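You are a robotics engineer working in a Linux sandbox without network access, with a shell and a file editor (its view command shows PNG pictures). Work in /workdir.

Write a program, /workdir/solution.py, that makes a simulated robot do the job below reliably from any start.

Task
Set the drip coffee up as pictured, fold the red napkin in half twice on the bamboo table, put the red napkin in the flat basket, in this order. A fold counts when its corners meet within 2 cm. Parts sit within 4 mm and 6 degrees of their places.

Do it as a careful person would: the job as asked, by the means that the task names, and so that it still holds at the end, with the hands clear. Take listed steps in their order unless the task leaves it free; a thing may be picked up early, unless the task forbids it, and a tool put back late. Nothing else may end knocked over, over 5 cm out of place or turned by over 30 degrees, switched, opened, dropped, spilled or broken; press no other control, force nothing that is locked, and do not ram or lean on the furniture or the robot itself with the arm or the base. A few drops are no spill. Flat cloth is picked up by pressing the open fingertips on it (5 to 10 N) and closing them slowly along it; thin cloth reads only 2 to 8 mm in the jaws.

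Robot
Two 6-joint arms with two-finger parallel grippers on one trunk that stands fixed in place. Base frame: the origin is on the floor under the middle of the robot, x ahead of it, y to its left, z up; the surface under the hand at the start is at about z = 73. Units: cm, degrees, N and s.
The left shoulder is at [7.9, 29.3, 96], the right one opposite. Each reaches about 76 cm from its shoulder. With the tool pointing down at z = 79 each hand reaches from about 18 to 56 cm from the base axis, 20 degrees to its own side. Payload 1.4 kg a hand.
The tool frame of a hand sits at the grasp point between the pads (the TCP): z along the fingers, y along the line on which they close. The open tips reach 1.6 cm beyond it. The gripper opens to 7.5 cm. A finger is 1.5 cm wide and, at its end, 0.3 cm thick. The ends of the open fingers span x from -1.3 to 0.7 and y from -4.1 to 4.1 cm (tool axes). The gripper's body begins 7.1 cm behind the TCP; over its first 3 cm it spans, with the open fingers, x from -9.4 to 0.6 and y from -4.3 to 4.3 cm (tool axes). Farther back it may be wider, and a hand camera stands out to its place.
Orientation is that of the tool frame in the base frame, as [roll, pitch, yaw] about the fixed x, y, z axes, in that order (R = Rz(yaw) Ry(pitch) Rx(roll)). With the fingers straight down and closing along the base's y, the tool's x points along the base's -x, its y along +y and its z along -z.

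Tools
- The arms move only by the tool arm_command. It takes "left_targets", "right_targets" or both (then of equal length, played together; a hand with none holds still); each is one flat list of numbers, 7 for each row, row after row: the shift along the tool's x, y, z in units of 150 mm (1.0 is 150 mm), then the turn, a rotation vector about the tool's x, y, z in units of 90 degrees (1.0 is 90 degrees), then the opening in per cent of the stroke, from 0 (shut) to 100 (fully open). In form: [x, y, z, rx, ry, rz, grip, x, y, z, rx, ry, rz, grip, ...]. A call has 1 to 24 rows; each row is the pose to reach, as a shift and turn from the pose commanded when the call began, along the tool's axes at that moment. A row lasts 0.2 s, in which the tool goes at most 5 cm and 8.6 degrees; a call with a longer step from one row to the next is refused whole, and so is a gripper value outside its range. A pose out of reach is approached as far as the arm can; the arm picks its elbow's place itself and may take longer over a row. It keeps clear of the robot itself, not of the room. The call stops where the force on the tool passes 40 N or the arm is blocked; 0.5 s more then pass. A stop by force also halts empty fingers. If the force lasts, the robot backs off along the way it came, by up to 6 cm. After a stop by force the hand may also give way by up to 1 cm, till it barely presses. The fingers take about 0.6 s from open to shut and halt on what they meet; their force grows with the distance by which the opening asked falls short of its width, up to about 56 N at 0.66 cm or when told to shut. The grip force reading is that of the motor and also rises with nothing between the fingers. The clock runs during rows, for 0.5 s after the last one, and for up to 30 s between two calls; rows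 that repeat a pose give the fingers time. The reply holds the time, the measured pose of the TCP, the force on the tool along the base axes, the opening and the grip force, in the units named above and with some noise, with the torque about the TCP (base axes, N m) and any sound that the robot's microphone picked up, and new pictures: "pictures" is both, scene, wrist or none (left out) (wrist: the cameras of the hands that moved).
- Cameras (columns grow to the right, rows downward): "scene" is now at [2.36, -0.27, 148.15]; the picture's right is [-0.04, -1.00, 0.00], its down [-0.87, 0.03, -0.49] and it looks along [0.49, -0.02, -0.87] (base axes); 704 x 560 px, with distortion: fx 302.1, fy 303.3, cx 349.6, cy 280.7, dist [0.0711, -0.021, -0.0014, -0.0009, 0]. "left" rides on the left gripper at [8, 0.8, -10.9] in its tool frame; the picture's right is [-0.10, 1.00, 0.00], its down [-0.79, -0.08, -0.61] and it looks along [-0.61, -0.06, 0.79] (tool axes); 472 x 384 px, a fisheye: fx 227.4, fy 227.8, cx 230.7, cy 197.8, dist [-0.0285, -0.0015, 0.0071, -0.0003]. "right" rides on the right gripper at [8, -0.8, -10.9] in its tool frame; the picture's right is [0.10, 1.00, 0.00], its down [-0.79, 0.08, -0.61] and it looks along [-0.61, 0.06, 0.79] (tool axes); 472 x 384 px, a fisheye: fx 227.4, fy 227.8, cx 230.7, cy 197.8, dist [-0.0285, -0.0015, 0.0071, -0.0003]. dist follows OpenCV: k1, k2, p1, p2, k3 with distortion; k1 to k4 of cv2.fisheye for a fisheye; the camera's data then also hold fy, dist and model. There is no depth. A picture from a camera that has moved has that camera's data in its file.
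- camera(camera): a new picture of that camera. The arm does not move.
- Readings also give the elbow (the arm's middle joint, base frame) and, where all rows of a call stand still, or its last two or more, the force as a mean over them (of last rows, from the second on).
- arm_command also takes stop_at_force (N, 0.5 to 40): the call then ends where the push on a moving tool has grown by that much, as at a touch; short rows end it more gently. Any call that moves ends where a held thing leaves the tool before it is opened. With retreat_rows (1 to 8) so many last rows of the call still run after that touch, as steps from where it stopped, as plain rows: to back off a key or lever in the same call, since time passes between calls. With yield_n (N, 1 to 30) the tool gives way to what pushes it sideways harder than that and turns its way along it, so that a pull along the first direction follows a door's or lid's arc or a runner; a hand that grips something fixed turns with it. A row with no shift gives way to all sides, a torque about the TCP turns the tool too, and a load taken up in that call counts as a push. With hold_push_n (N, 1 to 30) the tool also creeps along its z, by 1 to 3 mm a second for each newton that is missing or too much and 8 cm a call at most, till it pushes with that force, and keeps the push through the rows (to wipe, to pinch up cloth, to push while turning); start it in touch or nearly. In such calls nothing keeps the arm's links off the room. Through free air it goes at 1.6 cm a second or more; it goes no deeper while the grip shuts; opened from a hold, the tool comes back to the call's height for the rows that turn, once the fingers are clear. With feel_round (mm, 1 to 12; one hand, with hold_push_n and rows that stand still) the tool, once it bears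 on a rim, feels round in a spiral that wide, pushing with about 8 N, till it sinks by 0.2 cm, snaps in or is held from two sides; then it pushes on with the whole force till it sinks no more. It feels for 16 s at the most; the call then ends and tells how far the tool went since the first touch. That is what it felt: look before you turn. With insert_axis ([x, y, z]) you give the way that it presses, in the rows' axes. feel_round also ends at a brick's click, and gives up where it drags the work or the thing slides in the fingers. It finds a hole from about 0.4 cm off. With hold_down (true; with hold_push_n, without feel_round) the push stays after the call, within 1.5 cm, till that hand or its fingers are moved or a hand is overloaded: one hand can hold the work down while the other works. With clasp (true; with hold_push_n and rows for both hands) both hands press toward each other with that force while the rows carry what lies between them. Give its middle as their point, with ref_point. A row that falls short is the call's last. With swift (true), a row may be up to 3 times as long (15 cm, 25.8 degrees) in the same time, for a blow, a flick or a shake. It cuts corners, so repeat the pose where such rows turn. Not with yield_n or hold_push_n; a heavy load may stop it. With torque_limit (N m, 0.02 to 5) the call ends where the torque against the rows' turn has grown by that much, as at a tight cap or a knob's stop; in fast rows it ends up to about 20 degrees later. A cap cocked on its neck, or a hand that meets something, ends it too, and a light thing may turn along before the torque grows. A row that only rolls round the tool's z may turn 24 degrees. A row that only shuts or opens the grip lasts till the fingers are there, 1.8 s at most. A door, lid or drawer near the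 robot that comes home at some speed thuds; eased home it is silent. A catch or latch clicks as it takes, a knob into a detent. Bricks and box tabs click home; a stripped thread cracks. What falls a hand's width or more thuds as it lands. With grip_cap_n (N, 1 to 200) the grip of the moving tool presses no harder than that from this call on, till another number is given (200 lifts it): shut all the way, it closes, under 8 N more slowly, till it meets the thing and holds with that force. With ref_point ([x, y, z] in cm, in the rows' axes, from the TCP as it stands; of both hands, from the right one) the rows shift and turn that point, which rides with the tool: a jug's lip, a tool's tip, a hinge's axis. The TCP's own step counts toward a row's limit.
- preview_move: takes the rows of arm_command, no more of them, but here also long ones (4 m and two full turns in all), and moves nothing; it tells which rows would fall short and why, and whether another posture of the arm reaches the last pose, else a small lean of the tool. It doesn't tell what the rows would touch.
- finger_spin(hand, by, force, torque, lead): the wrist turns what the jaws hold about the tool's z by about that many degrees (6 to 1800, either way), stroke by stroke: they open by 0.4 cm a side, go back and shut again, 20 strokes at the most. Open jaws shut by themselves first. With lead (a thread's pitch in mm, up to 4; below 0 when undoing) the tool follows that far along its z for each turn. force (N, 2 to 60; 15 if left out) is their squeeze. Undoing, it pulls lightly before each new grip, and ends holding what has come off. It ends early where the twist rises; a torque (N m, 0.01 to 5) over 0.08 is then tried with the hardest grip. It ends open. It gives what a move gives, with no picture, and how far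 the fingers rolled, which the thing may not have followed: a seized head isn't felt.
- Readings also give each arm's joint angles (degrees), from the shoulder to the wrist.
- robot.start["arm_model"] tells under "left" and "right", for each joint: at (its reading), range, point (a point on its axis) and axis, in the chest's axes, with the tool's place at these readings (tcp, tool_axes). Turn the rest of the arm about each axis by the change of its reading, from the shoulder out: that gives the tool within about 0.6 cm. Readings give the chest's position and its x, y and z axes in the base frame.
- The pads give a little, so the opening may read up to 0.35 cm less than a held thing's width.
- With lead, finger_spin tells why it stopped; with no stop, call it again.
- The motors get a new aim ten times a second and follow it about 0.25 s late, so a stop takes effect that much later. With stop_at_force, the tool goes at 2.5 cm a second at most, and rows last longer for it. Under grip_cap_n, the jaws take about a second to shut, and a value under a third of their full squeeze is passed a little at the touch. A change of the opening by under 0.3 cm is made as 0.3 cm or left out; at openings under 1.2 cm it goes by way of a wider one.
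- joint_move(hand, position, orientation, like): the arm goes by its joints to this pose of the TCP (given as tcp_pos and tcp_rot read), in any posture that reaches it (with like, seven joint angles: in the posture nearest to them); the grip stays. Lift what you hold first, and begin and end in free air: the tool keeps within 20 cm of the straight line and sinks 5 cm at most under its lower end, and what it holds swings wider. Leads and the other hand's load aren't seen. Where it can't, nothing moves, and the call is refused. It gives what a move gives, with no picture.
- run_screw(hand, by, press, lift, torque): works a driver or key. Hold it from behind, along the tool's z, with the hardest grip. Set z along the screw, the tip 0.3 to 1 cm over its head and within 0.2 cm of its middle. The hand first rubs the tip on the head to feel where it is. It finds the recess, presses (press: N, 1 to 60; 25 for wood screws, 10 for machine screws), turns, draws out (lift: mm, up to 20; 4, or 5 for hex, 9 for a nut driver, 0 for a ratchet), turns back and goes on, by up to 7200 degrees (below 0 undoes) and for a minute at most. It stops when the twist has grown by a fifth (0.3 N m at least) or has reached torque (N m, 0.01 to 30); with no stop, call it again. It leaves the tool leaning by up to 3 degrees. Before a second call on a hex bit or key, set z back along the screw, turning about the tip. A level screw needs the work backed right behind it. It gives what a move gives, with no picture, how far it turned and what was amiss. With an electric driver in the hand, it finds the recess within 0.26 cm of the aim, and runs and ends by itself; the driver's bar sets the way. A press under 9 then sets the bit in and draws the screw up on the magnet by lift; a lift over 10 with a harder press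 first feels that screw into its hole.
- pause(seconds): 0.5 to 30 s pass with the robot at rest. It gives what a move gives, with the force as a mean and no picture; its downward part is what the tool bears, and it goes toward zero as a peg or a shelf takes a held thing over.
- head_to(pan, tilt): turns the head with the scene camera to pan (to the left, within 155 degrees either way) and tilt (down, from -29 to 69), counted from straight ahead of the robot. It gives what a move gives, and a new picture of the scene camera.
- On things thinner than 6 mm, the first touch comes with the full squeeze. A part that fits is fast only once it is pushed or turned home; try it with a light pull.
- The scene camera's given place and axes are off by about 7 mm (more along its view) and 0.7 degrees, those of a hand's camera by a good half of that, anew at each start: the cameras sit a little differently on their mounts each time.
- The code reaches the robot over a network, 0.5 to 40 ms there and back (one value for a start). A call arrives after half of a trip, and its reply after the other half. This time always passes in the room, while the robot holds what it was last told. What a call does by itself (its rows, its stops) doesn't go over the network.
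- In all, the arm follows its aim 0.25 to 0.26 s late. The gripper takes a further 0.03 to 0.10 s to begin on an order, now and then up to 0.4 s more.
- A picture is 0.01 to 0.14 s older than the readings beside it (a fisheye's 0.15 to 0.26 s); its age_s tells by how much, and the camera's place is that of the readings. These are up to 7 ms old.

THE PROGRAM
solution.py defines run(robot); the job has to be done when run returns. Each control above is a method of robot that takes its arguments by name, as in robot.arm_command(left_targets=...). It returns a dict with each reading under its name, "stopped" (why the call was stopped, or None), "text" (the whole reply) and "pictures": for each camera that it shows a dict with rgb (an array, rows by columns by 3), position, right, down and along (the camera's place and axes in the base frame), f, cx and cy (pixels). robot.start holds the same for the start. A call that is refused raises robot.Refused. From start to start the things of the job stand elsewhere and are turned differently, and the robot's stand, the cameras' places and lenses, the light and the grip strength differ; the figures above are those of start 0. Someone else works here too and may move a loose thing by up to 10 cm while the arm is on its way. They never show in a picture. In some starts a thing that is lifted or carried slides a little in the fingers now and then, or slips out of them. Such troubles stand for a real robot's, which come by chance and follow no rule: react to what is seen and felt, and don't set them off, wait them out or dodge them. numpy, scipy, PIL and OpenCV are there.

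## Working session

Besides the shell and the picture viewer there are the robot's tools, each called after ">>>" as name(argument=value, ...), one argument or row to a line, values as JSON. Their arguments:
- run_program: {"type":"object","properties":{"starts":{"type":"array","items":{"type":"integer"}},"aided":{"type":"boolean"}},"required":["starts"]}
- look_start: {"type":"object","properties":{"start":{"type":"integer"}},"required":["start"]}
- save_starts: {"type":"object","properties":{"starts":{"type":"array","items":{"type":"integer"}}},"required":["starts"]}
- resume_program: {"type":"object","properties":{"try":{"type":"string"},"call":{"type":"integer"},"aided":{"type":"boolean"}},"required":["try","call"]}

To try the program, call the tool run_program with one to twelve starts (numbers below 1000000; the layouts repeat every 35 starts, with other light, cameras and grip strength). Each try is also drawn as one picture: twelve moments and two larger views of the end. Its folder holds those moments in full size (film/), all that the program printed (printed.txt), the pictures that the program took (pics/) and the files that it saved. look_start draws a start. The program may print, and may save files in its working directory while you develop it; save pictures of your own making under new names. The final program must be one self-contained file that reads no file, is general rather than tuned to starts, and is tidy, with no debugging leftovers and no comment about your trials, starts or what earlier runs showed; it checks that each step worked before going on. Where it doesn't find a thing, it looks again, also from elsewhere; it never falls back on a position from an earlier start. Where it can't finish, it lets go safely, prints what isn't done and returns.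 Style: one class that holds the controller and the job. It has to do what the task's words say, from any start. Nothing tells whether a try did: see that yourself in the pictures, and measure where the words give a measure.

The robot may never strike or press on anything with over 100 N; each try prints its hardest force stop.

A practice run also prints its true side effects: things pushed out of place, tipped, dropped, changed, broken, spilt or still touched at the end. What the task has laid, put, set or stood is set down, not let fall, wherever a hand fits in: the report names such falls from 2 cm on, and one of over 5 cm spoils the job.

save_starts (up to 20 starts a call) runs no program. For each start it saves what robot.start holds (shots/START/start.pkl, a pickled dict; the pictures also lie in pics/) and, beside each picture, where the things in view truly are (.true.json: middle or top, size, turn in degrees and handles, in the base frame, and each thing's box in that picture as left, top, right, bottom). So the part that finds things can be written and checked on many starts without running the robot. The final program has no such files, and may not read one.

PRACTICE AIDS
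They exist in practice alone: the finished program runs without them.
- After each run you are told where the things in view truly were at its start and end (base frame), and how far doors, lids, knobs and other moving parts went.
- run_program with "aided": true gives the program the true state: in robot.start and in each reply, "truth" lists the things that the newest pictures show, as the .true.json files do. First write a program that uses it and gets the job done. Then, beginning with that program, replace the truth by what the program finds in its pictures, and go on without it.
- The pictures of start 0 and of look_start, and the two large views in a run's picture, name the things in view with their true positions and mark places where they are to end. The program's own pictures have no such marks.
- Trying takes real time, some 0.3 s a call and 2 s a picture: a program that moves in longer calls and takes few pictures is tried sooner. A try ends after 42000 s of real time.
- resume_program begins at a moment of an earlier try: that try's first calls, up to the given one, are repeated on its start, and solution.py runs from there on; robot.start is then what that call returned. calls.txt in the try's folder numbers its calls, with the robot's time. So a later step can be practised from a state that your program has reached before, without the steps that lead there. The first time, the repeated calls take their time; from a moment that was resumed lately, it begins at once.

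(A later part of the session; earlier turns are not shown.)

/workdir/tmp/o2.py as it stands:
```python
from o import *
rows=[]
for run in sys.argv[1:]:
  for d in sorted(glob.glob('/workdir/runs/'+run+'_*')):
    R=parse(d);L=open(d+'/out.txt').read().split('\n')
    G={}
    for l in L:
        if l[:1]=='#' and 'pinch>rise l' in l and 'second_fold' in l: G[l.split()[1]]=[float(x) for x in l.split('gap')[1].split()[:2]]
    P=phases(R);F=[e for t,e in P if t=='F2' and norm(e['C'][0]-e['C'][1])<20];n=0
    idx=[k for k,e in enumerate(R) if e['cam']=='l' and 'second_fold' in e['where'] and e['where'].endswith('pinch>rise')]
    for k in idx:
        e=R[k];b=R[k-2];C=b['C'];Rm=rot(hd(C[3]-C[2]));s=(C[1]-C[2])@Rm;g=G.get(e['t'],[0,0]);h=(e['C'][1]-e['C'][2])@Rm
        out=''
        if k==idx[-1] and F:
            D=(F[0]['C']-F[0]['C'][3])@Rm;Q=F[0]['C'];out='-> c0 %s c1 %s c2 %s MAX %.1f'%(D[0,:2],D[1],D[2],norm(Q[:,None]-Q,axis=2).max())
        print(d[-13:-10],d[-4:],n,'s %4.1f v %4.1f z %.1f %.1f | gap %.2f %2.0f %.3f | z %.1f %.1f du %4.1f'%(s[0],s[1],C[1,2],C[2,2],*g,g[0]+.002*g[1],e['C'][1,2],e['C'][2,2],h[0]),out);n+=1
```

>>> run_program(
  starts=[1226,1228,1229,1232,1234,1236,1238,1242,1245,1246,1255,1258],
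  aided=true,
)

```text
start 1226: the program ran to its end; ended at 612 s after 263 calls; force stops 0; side effects: none; picture: runs/053_start1226/film.png
truly, at the start (base frame, cm): coffee server middle [61.7, -20.1, 73.9], turned -80.0 degrees; small tumbler middle [44.4, -10.0, 76.9], turned -99.0 degrees; phin cup middle [39.4, -19.6, 76.0], turned -87.0 degrees; phin press middle [34.0, -7.3, 75.0], turned -93.0 degrees; phin lid middle [48.2, -19.2, 74.5], turned -87.0 degrees; milk pot middle [39.4, -28.5, 75.3], turned -84.0 degrees; small tea cup middle [48.8, -27.9, 75.1], turned -84.0 degrees; red napkin middle [52.0, 11.3, 73.0], its own corners [[34.8, 25.3, 73.1], [38.0, -4.8, 73.1], [68.2, -2.1, 73.1], [65.0, 27.9, 73.1]], 100% lying open; bamboo table top [65.0, 26.5, 73.0], turned -90.0 degrees; guest basket top [48.1, -43.2, 73.4], turned -91.0 degrees; flat basket middle [48.1, -43.2, 74.2], turned -91.0 degrees
truly, at the end (base frame, cm): coffee server middle [61.7, -20.1, 73.9], turned -80.0 degrees; small tumbler middle [61.2, -16.6, 78.1], turned -113.0 degrees; phin cup middle [61.3, -16.6, 84.5], turned -120.0 degrees; phin lid middle [61.4, -16.6, 88.4], turned -88.0 degrees; milk pot middle [66.2, -24.3, 76.5], turned 8.0 degrees; small tea cup middle [59.0, -25.5, 76.3], turned -43.0 degrees; red napkin middle [47.8, -43.9, 74.0], its own corners [[40.7, -37.5, 73.5], [40.2, -36.3, 74.3], [40.7, -37.8, 74.7], [40.7, -39.2, 73.5]], 27% lying open; bamboo table top [65.0, 26.5, 73.0], turned -90.0 degrees; guest basket top [48.1, -43.2, 73.4], turned -91.0 degrees; flat basket middle [48.1, -43.2, 74.2], turned -91.0 degrees

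start 1228: the program ran to its end; ended at 616 s after 262 calls; force stops 0; side effects: none; picture: runs/053_start1228/film.png
truly, at the start (base frame, cm): coffee server middle [61.6, -13.7, 73.9], turned -80.0 degrees; small tumbler middle [47.4, -5.9, 76.9], turned -63.0 degrees; phin cup middle [37.1, -13.2, 76.0], turned -85.0 degrees; phin press middle [37.7, -2.9, 75.0], turned -145.0 degrees; phin lid middle [47.8, -14.0, 74.5], turned -90.0 degrees; milk pot middle [37.3, -22.0, 75.3], turned -95.0 degrees; small tea cup middle [46.6, -21.5, 75.1], turned -89.0 degrees; red napkin middle [50.1, 17.5, 73.0], its own corners [[33.8, 32.6, 73.1], [35.1, 2.3, 73.1], [65.4, 3.0, 73.1], [64.1, 33.3, 73.1]], 100% lying open; bamboo table top [65.0, 31.5, 73.0], turned -90.0 degrees; guest basket top [53.9, -37.5, 73.4], turned -92.0 degrees; flat basket middle [53.9, -37.5, 74.2], turned -92.0 degrees
truly, at the end (base frame, cm): coffee server middle [61.5, -13.7, 73.9], turned -81.0 degrees; small tumbler middle [61.0, -10.2, 78.1], turned -75.0 degrees; phin cup middle [60.9, -10.2, 84.5], turned -115.0 degrees; phin lid middle [61.0, -10.2, 88.4], turned -91.0 degrees; milk pot middle [66.0, -17.9, 76.5], turned -68.0 degrees; small tea cup middle [58.7, -19.1, 76.3], turned -60.0 degrees; red napkin middle [54.5, -37.4, 73.9], its own corners [[47.9, -29.9, 73.6], [47.9, -28.8, 73.7], [48.0, -31.2, 73.9], [48.3, -30.1, 73.5]], 28% lying open; bamboo table top [65.0, 31.5, 73.0], turned -90.0 degrees; guest basket top [53.9, -37.5, 73.4], turned -92.0 degrees; flat basket middle [53.9, -37.5, 74.2], turned -92.0 degrees

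start 1229: the program ran to its end; ended at 686 s after 286 calls; force stops 0; side effects: none; picture: runs/053_start1229/film.png
truly, at the start (base frame, cm): coffee server middle [67.0, -5.0, 73.9], turned -83.0 degrees; small tumbler middle [49.6, 0.9, 76.9], turned -119.0 degrees; phin cup middle [35.8, -8.9, 76.0], turned -84.0 degrees; phin press middle [35.9, 2.1, 75.0], turned 147.0 degrees; phin lid middle [45.2, -8.6, 74.5], turned -99.0 degrees; milk pot middle [37.9, -18.1, 75.3], turned -101.0 degrees; small tea cup middle [51.5, -17.2, 75.1], turned -69.0 degrees; red napkin middle [51.0, 21.7, 73.0], its own corners [[36.0, 38.0, 73.1], [34.8, 7.8, 73.1], [65.1, 6.1, 73.1], [66.3, 36.3, 73.1]], 100% lying open; bamboo table top [65.0, 36.5, 73.0], turned -90.0 degrees; guest basket top [45.9, -33.3, 73.4], turned -85.0 degrees; flat basket middle [45.9, -33.3, 74.2], turned -85.0 degrees
truly, at the end (base frame, cm): coffee server middle [67.0, -5.0, 73.9], turned -83.0 degrees; small tumbler middle [66.7, -1.3, 78.1], turned -112.0 degrees; phin cup middle [66.6, -1.2, 84.5], turned -53.0 degrees; phin lid middle [66.5, -1.2, 88.4], turned -104.0 degrees; milk pot middle [71.2, -9.4, 76.5], turned -105.0 degrees; small tea cup middle [64.0, -10.1, 76.3], turned -47.0 degrees; red napkin middle [45.6, -34.0, 73.8], its own corners [[38.5, -27.0, 73.5], [37.8, -27.6, 73.8], [37.5, -27.8, 73.9], [37.6, -28.1, 73.5]], 27% lying open; bamboo table top [65.0, 36.5, 73.0], turned -90.0 degrees; guest basket top [45.9, -33.3, 73.4], turned -85.0 degrees; flat basket middle [45.9, -33.3, 74.2], turned -85.0 degrees

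start 1232: the program ran to its end; ended at 801 s after 327 calls; force stops 0; side effects: none; picture: runs/053_start1232/film.png
truly, at the start (base frame, cm): coffee server middle [51.9, -24.5, 73.9], turned -72.0 degrees; small tumbler middle [37.8, -15.2, 76.9], turned -92.0 degrees; phin cup middle [28.8, -23.8, 76.0], turned -84.0 degrees; phin press middle [27.2, -12.2, 75.0], turned -81.0 degrees; phin lid middle [37.8, -23.9, 74.5], turned -89.0 degrees; milk pot middle [26.5, -32.3, 75.3], turned -83.0 degrees; small tea cup middle [36.4, -32.7, 75.1], turned -111.0 degrees; red napkin middle [37.5, 6.6, 73.0], its own corners [[22.8, 23.2, 73.1], [21.0, -7.0, 73.1], [51.3, -9.3, 73.1], [53.0, 20.9, 73.1]], 100% lying open; bamboo table top [55.0, 21.5, 73.0], turned -90.0 degrees; guest basket top [35.7, -47.6, 73.4], turned -91.0 degrees; flat basket middle [35.7, -47.6, 74.2], turned -91.0 degrees
truly, at the end (base frame, cm): coffee server middle [52.1, -24.5, 73.9], turned -72.0 degrees; small tumbler middle [51.0, -21.0, 78.1], turned -104.0 degrees; phin cup middle [51.0, -21.0, 84.5], turned -139.0 degrees; phin lid middle [51.1, -20.9, 88.4], turned -88.0 degrees; milk pot middle [57.0, -27.9, 76.5], turned -25.0 degrees; small tea cup middle [50.2, -30.1, 76.3], turned 13.0 degrees; red napkin middle [41.3, 2.1, 73.4], its own corners [[47.1, 10.3, 73.1], [48.7, 10.5, 73.1], [47.6, 10.0, 73.4], [47.0, 8.6, 73.1]], 29% lying open; bamboo table top [55.0, 21.5, 73.0], turned -90.0 degrees; guest basket top [35.7, -47.6, 73.4], turned -91.0 degrees; flat basket middle [35.7, -47.6, 74.2], turned -91.0 degrees; coffee leaflet middle [75.1, -23.7, 86.3], turned -97.0 degrees; teal t-shirt middle [46.6, 50.5, 73.2], its own corners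 (two of the hem, then the upper outer ends) [[24.7, 32.3, 73.2], [22.3, 65.5, 73.2], [56.3, 76.5, 73.3], [59.8, 26.2, 73.3]], the middle of its top edge [66.8, 52.0, 73.2], 100% lying open

start 1234: the program ran to its end; ended at 775 s after 339 calls; force stops 0; side effects: none; picture: runs/053_start1234/film.png
truly, at the start (base frame, cm): coffee server middle [64.5, -24.0, 73.9], turned -90.0 degrees; small tumbler middle [50.0, -13.8, 76.9], turned -97.0 degrees; phin cup middle [43.4, -23.8, 76.0], turned -170.0 degrees; phin press middle [40.1, -12.7, 75.0], turned -91.0 degrees; phin lid middle [52.5, -22.0, 74.5], turned -80.0 degrees; milk pot middle [40.1, -34.0, 75.3], turned -90.0 degrees; small tea cup middle [51.0, -32.2, 75.1], turned -83.0 degrees; red napkin middle [53.2, 6.3, 73.0], its own corners [[39.0, 23.4, 73.1], [36.3, -6.7, 73.1], [66.5, -10.1, 73.1], [69.2, 20.0, 73.1]], 100% lying open; bamboo table top [70.0, 21.5, 73.0], turned -90.0 degrees; guest basket top [54.0, -48.4, 73.4], turned -94.0 degrees; flat basket middle [54.0, -48.4, 74.2], turned -94.0 degrees
truly, at the end (base frame, cm): coffee server middle [64.5, -24.0, 73.9], turned -90.0 degrees; small tumbler middle [64.6, -20.3, 78.1], turned -110.0 degrees; phin cup middle [64.6, -20.3, 84.5], turned -171.0 degrees; phin lid middle [64.6, -20.3, 88.4], turned -81.0 degrees; milk pot middle [68.2, -28.8, 76.5], turned -42.0 degrees; small tea cup middle [61.0, -28.8, 76.3], turned -49.0 degrees; red napkin middle [53.6, -48.8, 74.0], its own corners [[49.7, -41.8, 73.5], [45.3, -42.9, 73.7], [44.6, -44.7, 76.4], [45.5, -43.1, 73.5]], 29% lying open; bamboo table top [70.0, 21.5, 73.0], turned -90.0 degrees; guest basket top [54.0, -48.4, 73.4], turned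 -94.0 degrees; flat basket middle [54.0, -48.4, 74.2], turned -94.0 degrees

start 1236: the program ran to its end; ended at 677 s after 273 calls; force stops 0; side effects: none; picture: runs/053_start1236/film.png
truly, at the start (base frame, cm): coffee server middle [55.7, -7.2, 73.9], turned -81.0 degrees; small tumbler middle [39.8, 2.0, 76.9], turned -88.0 degrees; phin cup middle [32.8, -9.4, 76.0], turned -80.0 degrees; phin press middle [29.4, -0.6, 75.0], turned -110.0 degrees; phin lid middle [42.9, -6.5, 74.5], turned -86.0 degrees; milk pot middle [31.7, -18.1, 75.3], turned -116.0 degrees; small tea cup middle [42.1, -16.9, 75.1], turned -23.0 degrees; red napkin middle [42.7, 22.7, 73.0], its own corners [[27.7, 39.0, 73.1], [26.5, 8.8, 73.1], [56.8, 7.0, 73.1], [58.0, 37.2, 73.1]], 100% lying open; bamboo table top [60.0, 36.5, 73.0], turned -90.0 degrees; guest basket top [41.9, -32.8, 73.4], turned -88.0 degrees; flat basket middle [41.9, -32.8, 74.2], turned -88.0 degrees
truly, at the end (base frame, cm): coffee server middle [55.7, -7.2, 73.9], turned -81.0 degrees; small tumbler middle [49.8, 5.1, 75.6], turned -53.0 degrees; phin cup middle [31.4, -12.5, 76.1], turned -106.0 degrees; phin press middle [28.9, -0.8, 75.0], turned -114.0 degrees; phin lid middle [46.2, -14.4, 74.5], turned -54.0 degrees; milk pot middle [31.7, -18.1, 75.3], turned -116.0 degrees; small tea cup middle [42.6, -18.1, 75.1], turned -25.0 degrees; red napkin middle [39.8, -32.3, 74.0], its own corners [[32.1, -25.8, 74.1], [32.1, -25.2, 74.6], [33.9, -27.0, 74.6], [32.9, -26.4, 73.5]], 27% lying open; bamboo table top [60.0, 36.5, 73.0], turned -90.0 degrees; guest basket top [41.9, -32.8, 73.4], turned -88.0 degrees; flat basket middle [41.9, -32.8, 74.2], turned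 -88.0 degrees

start 1238: the program ran to its end; ended at 802 s after 329 calls; force stops 0; side effects: none; picture: runs/053_start1238/film.png
truly, at the start (base frame, cm): coffee server middle [58.0, -4.6, 73.9], turned -87.0 degrees; small tumbler middle [45.4, 7.3, 76.9], turned -88.0 degrees; phin cup middle [35.3, -3.7, 76.0], turned -54.0 degrees; phin press middle [37.1, 6.1, 75.0], turned -14.0 degrees; phin lid middle [45.4, -2.5, 74.5], turned -7.0 degrees; milk pot middle [35.6, -14.9, 75.3], turned -109.0 degrees; small tea cup middle [45.6, -11.2, 75.1], turned -87.0 degrees; red napkin middle [50.1, 25.9, 73.0], its own corners [[34.5, 41.8, 73.1], [34.3, 11.5, 73.1], [64.7, 10.7, 73.1], [64.9, 41.0, 73.1]], 100% lying open; bamboo table top [65.0, 41.5, 73.0], turned -90.0 degrees; guest basket top [50.0, -29.1, 73.4], turned -90.0 degrees; flat basket middle [50.0, -29.1, 74.2], turned -90.0 degrees
truly, at the end (base frame, cm): coffee server middle [58.0, -4.6, 73.9], turned -87.0 degrees; small tumbler middle [57.8, -1.0, 78.1], turned -103.0 degrees; phin cup middle [57.8, -1.0, 84.5], turned -66.0 degrees; phin lid middle [57.8, -0.9, 88.4], turned 2.0 degrees; milk pot middle [61.9, -9.2, 76.5], turned -84.0 degrees; small tea cup middle [40.5, -4.7, 75.1], turned -175.0 degrees; red napkin middle [41.4, 17.7, 73.4], its own corners [[47.9, 25.4, 73.1], [49.0, 25.3, 73.1], [48.1, 25.2, 73.8], [47.3, 24.5, 73.1]], 28% lying open; guest basket top [50.0, -29.1, 73.4], turned -90.0 degrees; flat basket middle [50.0, -29.1, 74.2], turned -90.0 degrees

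start 1242: the program ran to its end; ended at 602 s after 265 calls; force stops 0; side effects: none; picture: runs/053_start1242/film.png
truly, at the start (base frame, cm): coffee server middle [66.1, -21.6, 73.9], turned -89.0 degrees; small tumbler middle [53.3, -10.6, 76.9], turned -97.0 degrees; phin cup middle [44.3, -19.0, 76.0], turned -88.0 degrees; phin press middle [45.0, -9.6, 75.0], turned -95.0 degrees; phin lid middle [53.7, -19.7, 74.5], turned -90.0 degrees; milk pot middle [41.7, -27.5, 75.3], turned -43.0 degrees; small tea cup middle [49.3, -27.1, 75.1], turned -98.0 degrees; red napkin middle [55.1, 10.9, 73.0], its own corners [[39.6, 26.8, 73.1], [39.3, -3.5, 73.1], [69.7, -4.3, 73.1], [69.9, 25.9, 73.1]], 100% lying open; bamboo table top [70.0, 26.5, 73.0], turned -90.0 degrees; guest basket top [51.1, -42.9, 73.4], turned -86.0 degrees; flat basket middle [51.1, -42.9, 74.2], turned -86.0 degrees
truly, at the end (base frame, cm): coffee server middle [66.1, -21.7, 73.9], turned -90.0 degrees; small tumbler middle [66.2, -18.0, 78.1], turned -109.0 degrees; phin cup middle [66.1, -17.9, 84.5], turned -103.0 degrees; phin lid middle [66.1, -18.0, 88.4], turned -81.0 degrees; milk pot middle [69.8, -26.5, 76.5], turned -3.0 degrees; small tea cup middle [62.5, -26.4, 76.3], turned -68.0 degrees; red napkin middle [51.5, -44.5, 73.8], its own corners [[43.3, -38.7, 73.6], [43.8, -38.7, 74.1], [42.0, -40.9, 73.5], [42.9, -38.7, 73.5]], 28% lying open; bamboo table top [70.0, 26.5, 73.0], turned -90.0 degrees; guest basket top [51.1, -42.9, 73.4], turned -86.0 degrees; flat basket middle [51.1, -42.9, 74.2], turned -86.0 degrees

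start 1245: the program ran to its end; ended at 801 s after 335 calls; force stops 0; side effects: guest napkin is still touched; picture: runs/053_start1245/film.png
truly, at the start (base frame, cm): coffee server middle [54.5, -9.0, 73.9], turned -90.0 degrees; small tumbler middle [42.9, 0.3, 76.9], turned -83.0 degrees; phin cup middle [33.0, -8.7, 76.0], turned -90.0 degrees; phin press middle [33.2, -0.2, 75.0], turned -136.0 degrees; phin lid middle [43.0, -7.6, 74.5], turned -173.0 degrees; milk pot middle [30.0, -16.5, 75.3], turned 66.0 degrees; small tea cup middle [41.4, -16.0, 75.1], turned -107.0 degrees; red napkin middle [42.8, 20.9, 73.0], its own corners [[28.8, 38.1, 73.1], [25.7, 8.1, 73.1], [55.9, 4.4, 73.1], [58.9, 34.5, 73.1]], 100% lying open; bamboo table top [60.0, 36.5, 73.0], turned -90.0 degrees; guest basket top [37.8, -32.6, 73.4], turned -91.0 degrees; flat basket middle [37.8, -32.6, 74.2], turned -91.0 degrees
truly, at the end (base frame, cm): coffee server middle [54.6, -8.9, 73.9], turned -90.0 degrees; small tumbler middle [54.5, -5.1, 78.1], turned -95.0 degrees; phin cup middle [54.5, -5.1, 84.5], turned -111.0 degrees; phin lid middle [54.6, -5.1, 88.4], turned -177.0 degrees; milk pot middle [58.1, -13.8, 76.5], turned 54.0 degrees; small tea cup middle [51.1, -13.8, 76.3], turned -99.0 degrees; red napkin middle [36.8, -34.1, 73.9], its own corners [[29.2, -27.3, 73.5], [29.5, -27.5, 73.8], [28.3, -29.2, 75.0], [29.6, -27.5, 73.5]], 26% lying open; bamboo table top [60.0, 36.5, 73.0], turned -90.0 degrees; guest basket top [37.8, -32.6, 73.4], turned -91.0 degrees; flat basket middle [37.8, -32.6, 74.2], turned -91.0 degrees

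start 1246: the program ran to its end; ended at 668 s after 295 calls; force stops 0; side effects: none; picture: runs/053_start1246/film.png
truly, at the start (base frame, cm): coffee server middle [59.7, -15.0, 73.9], turned -89.0 degrees; small tumbler middle [47.1, -10.2, 76.9], turned -113.0 degrees; phin cup middle [37.8, -18.5, 76.0], turned -93.0 degrees; phin press middle [36.2, -9.0, 75.0], turned 55.0 degrees; phin lid middle [47.8, -19.0, 74.5], turned -90.0 degrees; milk pot middle [37.2, -26.2, 75.3], turned -87.0 degrees; small tea cup middle [44.1, -26.6, 75.1], turned 98.0 degrees; red napkin middle [47.5, 12.2, 73.0], its own corners [[31.3, 27.3, 73.1], [32.4, -2.9, 73.1], [62.8, -2.3, 73.1], [61.6, 27.9, 73.1]], 100% lying open; bamboo table top [65.0, 26.5, 73.0], turned -90.0 degrees; guest basket top [47.9, -42.0, 73.4], turned -85.0 degrees; flat basket middle [47.9, -42.0, 74.2], turned -85.0 degrees
truly, at the end (base frame, cm): coffee server middle [59.7, -15.0, 73.9], turned -89.0 degrees; small tumbler middle [59.6, -11.4, 78.1], turned -120.0 degrees; phin cup middle [59.6, -11.3, 84.5], turned -134.0 degrees; phin lid middle [59.6, -11.3, 88.4], turned -85.0 degrees; milk pot middle [63.4, -19.8, 76.5], turned -43.0 degrees; small tea cup middle [56.2, -19.8, 76.3], turned 125.0 degrees; red napkin middle [47.4, -42.1, 73.9], its own corners [[39.3, -36.3, 73.5], [39.7, -35.1, 74.5], [38.8, -38.6, 73.5], [40.6, -36.2, 73.5]], 29% lying open; bamboo table top [65.0, 26.5, 73.0], turned -90.0 degrees; guest basket top [47.9, -42.0, 73.4], turned -85.0 degrees; flat basket middle [47.9, -42.0, 74.2], turned -85.0 degrees; teal t-shirt middle [56.6, 55.5, 73.2], its own corners (two of the hem, then the upper outer ends) [[34.7, 37.3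, 73.2], [32.3, 70.5, 73.2], [66.3, 81.5, 73.3], [69.8, 31.2, 73.3]], the middle of its top edge [76.8, 57.0, 73.2], 100% lying open

start 1255: the program ran to its end; ended at 600 s after 261 calls; force stops 0; side effects: none; picture: runs/053_start1255/film.png
truly, at the start (base frame, cm): coffee server middle [65.9, -15.3, 73.9], turned -85.0 degrees; small tumbler middle [50.2, -4.9, 76.9], turned -176.0 degrees; phin cup middle [41.0, -12.8, 76.0], turned -97.0 degrees; phin press middle [40.5, -1.4, 75.0], turned -90.0 degrees; phin lid middle [50.5, -14.4, 74.5], turned -92.0 degrees; milk pot middle [45.1, -21.3, 75.3], turned -81.0 degrees; small tea cup middle [38.2, -29.8, 75.1], turned 106.0 degrees; red napkin middle [55.6, 17.1, 73.0], its own corners [[40.1, 33.0, 73.1], [39.8, 2.7, 73.1], [70.2, 1.9, 73.1], [70.4, 32.1, 73.1]], 100% lying open; bamboo table top [70.0, 31.5, 73.0], turned -90.0 degrees; guest basket top [53.0, -37.4, 73.4], turned -92.0 degrees; flat basket middle [53.0, -37.4, 74.2], turned -92.0 degrees
truly, at the end (base frame, cm): coffee server middle [65.9, -15.3, 73.9], turned -85.0 degrees; small tumbler middle [65.7, -11.6, 78.1], turned -178.0 degrees; phin cup middle [65.8, -11.7, 84.5], turned -108.0 degrees; phin lid middle [65.9, -11.7, 88.4], turned -94.0 degrees; milk pot middle [69.9, -19.8, 76.5], turned -58.0 degrees; small tea cup middle [62.7, -20.3, 76.3], turned 146.0 degrees; red napkin middle [52.7, -37.2, 73.8], its own corners [[44.6, -31.3, 73.6], [44.6, -32.3, 74.8], [43.6, -34.4, 73.9], [44.3, -31.5, 73.6]], 28% lying open; bamboo table top [70.0, 31.5, 73.0], turned -90.0 degrees; guest basket top [53.0, -37.4, 73.4], turned -92.0 degrees; flat basket middle [53.0, -37.4, 74.2], turned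 -92.0 degrees

start 1258: the program ran to its end; ended at 665 s after 284 calls; force stops 0; side effects: none; picture: runs/053_start1258/film.png
truly, at the start (base frame, cm): coffee server middle [60.7, -21.8, 73.9], turned -89.0 degrees; small tumbler middle [39.8, -8.9, 76.9], turned -177.0 degrees; phin cup middle [33.0, -22.6, 76.0], turned -89.0 degrees; phin press middle [30.8, -9.4, 75.0], turned -63.0 degrees; phin lid middle [47.6, -17.5, 74.5], turned -94.0 degrees; milk pot middle [26.6, -32.8, 75.3], turned 9.0 degrees; small tea cup middle [42.1, -28.4, 75.1], turned -89.0 degrees; red napkin middle [48.6, 12.1, 73.0], its own corners [[33.4, 28.2, 73.1], [32.6, -2.0, 73.1], [62.9, -3.4, 73.1], [63.7, 26.8, 73.1]], 100% lying open; bamboo table top [60.0, 26.5, 73.0], turned -90.0 degrees; guest basket top [41.3, -43.1, 73.4], turned -85.0 degrees; flat basket middle [41.3, -43.1, 74.2], turned -85.0 degrees
truly, at the end (base frame, cm): coffee server middle [60.7, -21.8, 73.9], turned -89.0 degrees; small tumbler middle [60.8, -18.1, 78.1], turned 164.0 degrees; phin cup middle [60.7, -18.1, 84.5], turned -108.0 degrees; phin lid middle [60.7, -18.1, 88.4], turned -99.0 degrees; milk pot middle [64.4, -26.4, 76.5], turned 140.0 degrees; small tea cup middle [57.1, -26.6, 76.3], turned -118.0 degrees; red napkin middle [40.9, -44.2, 73.8], its own corners [[32.5, -37.7, 73.5], [32.7, -38.0, 73.8], [32.5, -38.9, 73.9], [33.4, -38.0, 73.5]], 26% lying open; bamboo table top [60.0, 26.5, 73.0], turned -90.0 degrees; guest basket top [41.3, -43.1, 73.4], turned -85.0 degrees; flat basket middle [41.3, -43.1, 74.2], turned -85.0 degrees; teal t-shirt middle [51.6, 55.5, 73.2], its own corners (two of the hem, then the upper outer ends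) [[29.7, 37.3, 73.2], [27.3, 70.5, 73.2], [61.3, 81.5, 73.3], [64.8, 31.2, 73.3]], the middle of its top edge [71.8, 57.0, 73.2], 100% lying open
```

```bash
cd /workdir/tmp && python3 o.py 053 F1 pre F2 cap END | cut -c1-150; python3 o2.py 053 | cut -c1-75
```

```text
1226 ['Done.']
   F1  #105 a  8 0-3  0.7,-0.9, 0.3 | 1-2  0.9,-0.0, 0.1
   pre #116 a  7 0-3  0.7,-0.9, 0.3 | 1-2 -0.7,-0.1, 0.2
   F2  #119 a  6 0-3  0.7,-0.9, 0.3 | 1-2  1.2, 0.6, 0.0
   pre #159 c0  1.0, 0.0, 0.0 | c1  2.6,-0.2, 0.5 | c2  1.9,-1.3, 1.6 MAX 2.8 xy 2.6 mid 1.5
   F2  #163 c0  1.0, 0.0, 0.0 | c1  2.6,-0.1, 0.6 | c2  2.5,-1.4, 1.3 MAX 3.1 xy 2.9 mid 1.6
   cap #173 c0  1.1, 0.3, 0.0 | c1  2.5, 0.5, 0.9 | c2  1.2,-0.5, 1.4 MAX 2.7 xy 2.5 mid 1.4
   END #179 c0  1.7, 0.0, 0.0 | c1  2.9, 0.5, 0.8 | c2  1.4, 0.0, 1.2 MAX 3.0 xy 2.9 mid 1.6
1228 ['Done.']
   F1  #107 a  7 0-3  0.6,-1.2, 0.2 | 1-2  0.9,-0.3, 0.1
   pre #118 a  6 0-3  0.5,-1.2, 0.2 | 1-2 -0.1, 0.3, 0.1
   F2  #121 a  5 0-3  0.5,-0.8, 0.1 | 1-2  0.2, 0.1, 0.1
   pre #161 c0  0.3, 0.3, 0.0 | c1  1.0, 1.2, 0.4 | c2 -0.3, 0.1, 0.9 MAX 1.8 xy 1.7 mid 1.1
   F2  #165 c0  0.3, 0.4, 0.0 | c1  1.0, 1.2, 0.3 | c2 -0.4, 0.3, 0.7 MAX 1.7 xy 1.7 mid 1.1
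   cap #175 c0  0.2, 0.5, 0.0 | c1  0.9, 1.1, 0.3 | c2 -1.0, 0.1, 0.8 MAX 2.2 xy 2.1 mid 1.2
   END #181 c0  0.2, 0.4, 0.1 | c1  1.3, 0.4, 0.2 | c2 -1.1, 0.3, 0.4 MAX 2.4 xy 2.4 mid 1.2
1229 ['Done.']
   F1  #131 a  8 0-3  0.5,-1.9, 0.1 | 1-2  1.3,-0.5, 0.1
   pre #142 a  9 0-3  0.8,-2.1, 0.3 | 1-2  0.4, 0.1,-0.4
   F2  #145 a  7 0-3  0.8,-2.0, 0.3 | 1-2  1.1,-0.1, 0.0
   pre #185 c0  1.2,-0.7, 0.0 | c1  1.1, 0.2, 0.2 | c2  0.8, 0.1, 0.3 MAX 1.4 xy 1.4 mid 0.8
   F2  #189 c0  1.3,-0.7, 0.0 | c1  1.2, 0.2, 0.2 | c2  0.9, 0.2, 0.3 MAX 1.5 xy 1.5 mid 0.9
   cap #199 c0  1.3,-0.8, 0.0 | c1  0.7,-0.1, 0.2 | c2  0.4, 0.2, 0.3 MAX 1.5 xy 1.5 mid 0.9
   END #205 c0  1.1,-0.9, 0.0 | c1  0.5,-0.2, 0.3 | c2  0.3, 0.1, 0.4 MAX 1.4 xy 1.4 mid 0.9
1232 ['the pot does not go into its place', '                                     ']
   F1  #209 a  6 0-3  0.4,-0.9, 0.1 | 1-2  1.1, 0.1, 0.2
   pre #220 a  7 0-3  0.5,-1.0, 0.1 | 1-2  0.0, 1.0,-0.1
   F2  #223 a  6 0-3  0.6,-1.0, 0.1 | 1-2  0.5, 0.6,-0.3
   pre #259 c0  0.2, 1.6, 0.0 | c1  1.7, 1.8, 0.0 | c2 -0.2, 1.3, 0.7 MAX 2.5 xy 2.5 mid 1.4
1234 ['Done.']
   F1  #134 a 25 0-3  0.2,-5.8, 0.7 | 1-2  1.2,-0.2, 0.1
   pre #148 a 15 0-3  0.2,-5.7, 0.7 | 1-2  1.2, 0.2, 0.3
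   F2  #151 a 19 0-3  0.3,-5.6, 0.7 | 1-2  1.1, 0.0, 0.3
   pre #192 c0  0.3,-4.3, 0.2 | c1  0.8,-0.4, 0.1 | c2 -0.7, 0.2, 0.3 MAX 4.6 xy 4.6 mid 3.2
   F2  #196 c0  0.2,-4.4, 0.2 | c1  0.8,-0.4, 0.1 | c2 -0.7, 0.3, 0.2 MAX 4.8 xy 4.8 mid 3.3
   cap #211 c0  0.1,-4.4, 0.0 | c1  0.1, 0.1, 0.1 | c2 -1.1, 3.0, 0.0 MAX 7.5 xy 7.5 mid 4.1
   END #217 c0  1.3,-4.2, 0.0 | c1  0.2, 0.2, 0.2 | c2 -1.6, 0.9, 2.9 MAX 6.5 xy 5.9 mid 3.8
1236 ['the tumbler slipped out of the finger', 'not found: server, tumbler', 'not found: server, tumbler', 'not found: tumbler', 'the fingers did not 
   F1  #66 a  8 0-3  0.6,-1.1, 0.0 | 1-2  1.5, 0.0, 0.1
   pre #77 a  7 0-3  0.7, 0.1, 0.0 | 1-2  0.3, 1.0, 0.0
   F2  #80 a  6 0-3  0.7, 0.1, 0.0 | 1-2  0.2, 0.8,-0.2
   pre #120 c0  0.2, 1.0, 0.0 | c1 -0.5, 1.7, 0.6 | c2 -0.8, 1.4, 0.8 MAX 1.9 xy 1.8 mid 1.1
   F2  #124 c0  0.3, 1.0, 0.0 | c1 -0.4, 1.7, 0.6 | c2 -0.7, 1.4, 0.8 MAX 1.9 xy 1.8 mid 1.1
   cap #143 c0  0.1, 1.1, 0.0 | c1 -0.5, 1.8, 0.6 | c2 -1.3, 1.4, 1.0 MAX 2.2 xy 1.9 mid 1.2
   END #145 c0  0.1, 1.1, 0.0 | c1 -0.5, 1.8, 0.6 | c2 -1.3, 1.4, 1.0 MAX 2.2 xy 1.9 mid 1.2
   cap #155 c0  0.4, 0.4, 0.0 | c1 -0.3, 1.9, 0.5 | c2 -2.1, 1.3, 1.0 MAX 2.8 xy 2.7 mid 1.8
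   END #161 c0  0.6, 0.8, 0.6 | c1  1.2, 0.8, 1.1 | c2 -0.6,-1.0, 1.1 MAX 2.5 xy 2.5 mid 1.5
1238 ['the tea slipped out of the fingers', 'not found: tea', 'not found: tea', 'not found: tea', '                                     ']
   F1  #168 a  8 0-3  0.2,-1.4, 0.6 | 1-2  0.9,-0.9, 0.1
   pre #179 a  7 0-3  0.5,-1.5, 0.5 | 1-2 -0.3,-0.8, 0.3
   F2  #182 a  7 0-3  0.5,-1.3, 0.3 | 1-2  0.2,-0.5, 0.2
   pre #193 a  7 0-3  0.5,-1.2, 0.3 | 1-2 -0.1,-0.5, 0.4
   F2  #196 a  6 0-3  0.5,-1.1, 0.3 | 1-2  0.2,-0.3, 0.1
   pre #230 c0  0.5, 1.0, 0.0 | c1  1.6, 0.8, 0.0 | c2  0.6, 0.8, 0.7 MAX 1.8 xy 1.8 mid 1.0
   F2  #234 c0  0.6, 0.9, 0.0 | c1  1.7, 0.7, 0.0 | c2  0.8, 0.7, 0.7 MAX 1.9 xy 1.9 mid 1.0
1242 ['Done.']
   F1  #111 a  7 0-3  0.3,-2.3, 0.1 | 1-2  1.1,-1.0, 0.1
   pre #122 a  8 0-3  0.5,-2.3, 0.2 | 1-2  0.6,-0.9, 0.7
   F2  #125 a  8 0-3  0.3,-2.3, 0.2 | 1-2  0.5,-0.9, 0.3
   pre #163 c0  0.0,-0.6, 0.0 | c1  0.5,-1.9, 0.1 | c2 -0.4,-0.6, 0.1 MAX 2.0 xy 2.0 mid 1.2
   F2  #167 c0  0.0,-0.4, 0.1 | c1  0.4,-1.7, 0.1 | c2 -0.4,-0.2, 0.1 MAX 1.7 xy 1.7 mid 1.2
   cap #177 c0  0.1,-0.4, 0.0 | c1  0.2,-0.9, 0.4 | c2 -1.0, 0.8, 0.0 MAX 2.1 xy 2.1 mid 1.2
   END #183 c0  0.0,-0.4, 0.1 | c1  0.0,-0.9, 0.6 | c2 -2.2, 0.9, 0.0 MAX 2.9 xy 2.8 mid 1.9
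1245 ['                                     ']
   F1  #172 a  9 0-3 -0.2,-1.0, 0.1 | 1-2  0.6,-0.7, 0.2
   pre #183 a  8 0-3 -0.1,-1.1, 0.1 | 1-2  0.6,-0.9, 0.1
   F2  #186 a  7 0-3 -0.0,-1.1, 0.1 | 1-2  0.3,-0.6, 0.7
   pre #226 c0  0.3, 0.2, 0.0 | c1  0.9,-0.2, 0.6 | c2 -5.2, 0.7, 0.3 MAX 6.2 xy 6.2 mid 4.2
   F2  #230 c0  0.3, 0.3, 0.0 | c1  0.9,-0.1, 0.6 | c2 -5.2, 0.7, 1.3 MAX 6.2 xy 6.1 mid 4.3
   cap #240 c0  0.3, 0.5, 0.0 | c1  0.7, 0.0, 0.6 | c2 -5.5, 0.5, 1.2 MAX 6.2 xy 6.2 mid 4.4
1246 ['Done.']
   F1  #114 a  8 0-3  0.8,-0.9, 0.3 | 1-2  1.3, 0.3, 0.0
   pre #125 a  6 0-3  1.0,-1.1, 0.4 | 1-2  0.1, 0.3, 0.3
   F2  #128 a  6 0-3  1.1,-1.1, 0.4 | 1-2  0.2, 0.5,-0.1
   pre #139 a  5 0-3  1.0,-1.1, 0.4 | 1-2  0.2, 0.6,-0.3
   F2  #142 a  4 0-3  1.0,-1.2, 0.4 | 1-2  0.4, 0.4,-0.1
   pre #176 c0  0.2, 1.3, 0.0 | c1  0.6, 0.9, 1.0 | c2 -1.7, 2.5, 0.0 MAX 3.0 xy 3.0 mid 2.0
   F2  #180 c0  0.2, 1.3, 0.0 | c1  1.0, 0.9, 1.0 | c2 -1.8, 2.6, 0.0 MAX 3.5 xy 3.3 mid 2.2
   cap #190 c0 -0.2, 1.3, 0.0 | c1  0.8, 1.1, 1.0 | c2 -2.3, 1.8, 0.0 MAX 3.3 xy 3.2 mid 2.0
   END #196 c0 -0.1, 1.3, 0.0 | c1  1.1, 0.9, 1.0 | c2 -2.4, 1.8, 0.0 MAX 3.7 xy 3.6 mid 2.2
1255 ['Done.']
   F1  #109 a  8 0-3 -0.2,-2.1, 0.0 | 1-2  0.8,-1.4, 0.1
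   pre #120 a  9 0-3  0.1,-2.0, 0.2 | 1-2 -0.1,-1.2,-0.7
   F2  #123 a 10 0-3  0.1,-1.9, 0.3 | 1-2  0.2,-1.0,-0.2
   pre #163 c0  0.1,-0.5, 0.0 | c1 -0.6,-0.3, 1.2 | c2 -1.0, 0.4, 0.8 MAX 1.6 xy 1.4 mid 0.8
   F2  #167 c0  0.1,-0.5, 0.0 | c1 -0.6,-0.3, 1.3 | c2 -1.0, 0.5, 0.6 MAX 1.6 xy 1.5 mid 0.9
   cap #177 c0  0.2,-0.4, 0.1 | c1 -0.8,-0.3, 1.3 | c2 -1.8, 0.7, 0.6 MAX 2.3 xy 2.3 mid 1.4
   END #183 c0  0.2,-0.3, 0.0 | c1 -0.8,-0.3, 1.2 | c2 -2.9, 0.7, 0.3 MAX 3.3 xy 3.3 mid 2.1
1258 ['the phin has been moved', 'Done.']
   F1  #112 a  8 0-3 -0.0,-0.9, 0.1 | 1-2  0.6,-0.8, 0.2
   pre #123 a  8 0-3  0.2,-0.9, 0.1 | 1-2 -0.3,-0.8, 1.3
   F2  #126 a  8 0-3  0.2,-0.9, 0.1 | 1-2  0.4,-0.4, 0.5
   pre #137 a  7 0-3  0.2,-0.8, 0.1 | 1-2 -0.1,-0.5, 1.0
   F2  #140 a  7 0-3  0.2,-0.8, 0.1 | 1-2  0.3,-0.2, 0.5
   pre #174 c0  0.1, 0.8, 0.0 | c1  0.6, 0.7, 0.2 | c2 -0.2, 0.5, 0.6 MAX 1.0 xy 0.9 mid 0.6
   F2  #178 c0  0.2, 0.8, 0.0 | c1  0.7, 0.7, 0.2 | c2 -0.1, 0.6, 0.6 MAX 1.0 xy 1.0 mid 0.6
   cap #188 c0  0.2, 0.9, 0.0 | c1  0.3, 0.8, 0.3 | c2 -0.5, 0.8, 0.5 MAX 1.1 xy 0.9 mid 0.7
   END #194 c0  0.3, 0.9, 0.0 | c1 -0.0, 0.7, 0.3 | c2 -0.9, 0.9, 0.4 MAX 1.3 xy 1.3 mid 0.8
053 1226 0 s  0.9 v -0.0 z 0.2 0.1 | gap 0.21 58 0.326 | z 1.2 1.3 du  0.0 
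053 1226 1 s  1.2 v  0.6 z 0.1 0.1 | gap 0.23 42 0.315 | z 2.9 1.2 du -0.5 
053 1228 0 s  0.9 v -0.3 z 0.2 0.1 | gap 0.17 58 0.286 | z 2.6 1.6 du -0.1 
053 1228 1 s  0.2 v  0.1 z 0.4 0.3 | gap 0.21 36 0.282 | z 3.7 2.2 du -0.1 
053 1229 0 s  1.3 v -0.5 z 0.2 0.1 | gap 0.19 36 0.261 | z 3.2 2.7 du -0.0 
053 1229 1 s  1.1 v -0.1 z 0.6 0.6 | gap 0.20 37 0.273 | z 3.1 2.9 du  0.0 
053 1232 0 s  1.1 v  0.1 z 0.3 0.1 | gap 0.22 25 0.270 | z 2.9 2.6 du  0.1 
053 1232 1 s  0.5 v  0.6 z 0.8 1.1 | gap 0.20 54 0.308 | z 3.7 3.0 du  0.1 
053 1234 0 s  1.3 v -0.3 z 0.3 0.1 | gap 0.22 58 0.336 | z 1.6 0.9 du -0.0 
053 1234 1 s  1.1 v  0.1 z 0.9 0.7 | gap 0.22 37 0.293 | z 2.0 1.7 du  0.0 
053 1236 0 s  1.5 v  0.0 z 0.2 0.1 | gap 0.20 55 0.309 | z 3.9 3.5 du -0.0 
053 1236 1 s  0.2 v  0.8 z 0.5 0.7 | gap 0.20 43 0.286 | z 4.5 3.3 du -0.1 
053 1238 0 s  0.9 v -0.9 z 0.2 0.1 | gap 0.29 35 0.360 | z 1.8 1.7 du  0.0 
053 1238 1 s  0.2 v -0.5 z 0.3 0.1 | gap 0.18 34 0.247 | z 3.0 3.0 du  0.1 
053 1238 2 s  0.2 v -0.3 z 0.6 0.5 | gap 0.21 36 0.281 | z 3.8 3.1 du -0.0 
053 1242 0 s  1.1 v -1.0 z 0.2 0.1 | gap 0.18 60 0.300 | z 2.2 2.0 du -0.0 
053 1242 1 s  0.5 v -0.9 z 0.7 0.4 | gap 0.18 60 0.300 | z 2.0 2.0 du  0.0 
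053 1245 0 s  0.6 v -0.7 z 0.3 0.1 | gap 0.70 43 0.785 | z 2.6 2.1 du  0.2 
053 1245 1 s  0.3 v -0.6 z 0.8 0.1 | gap 0.20 59 0.318 | z 4.6 2.9 du -0.1 
053 1246 0 s  1.3 v  0.3 z 0.1 0.1 | gap 0.19 57 0.303 | z 2.7 1.6 du -0.0 
053 1246 1 s  0.2 v  0.5 z 0.2 0.3 | gap 0.87 27 0.924 | z 1.3 2.2 du -0.0 
053 1246 2 s  0.4 v  0.4 z 0.3 0.4 | gap 0.19 57 0.303 | z 1.3 1.4 du  0.0 
053 1255 0 s  0.8 v -1.4 z 0.2 0.1 | gap 0.21 51 0.311 | z 1.2 1.5 du  0.0 
053 1255 1 s  0.2 v -1.0 z 0.6 0.8 | gap 0.35 10 0.370 | z 1.2 1.4 du -0.1 
053 1258 0 s  0.6 v -0.8 z 0.3 0.1 | gap 0.84 53 0.946 | z 2.7 1.4 du -0.1 
053 1258 1 s  0.4 v -0.4 z 0.6 0.1 | gap 0.88 52 0.985 | z 2.9 0.8 du  0.9 
053 1258 2 s  0.3 v -0.2 z 0.6 0.1 | gap 0.20 54 0.309 | z 3.3 2.6 du -0.1 
```

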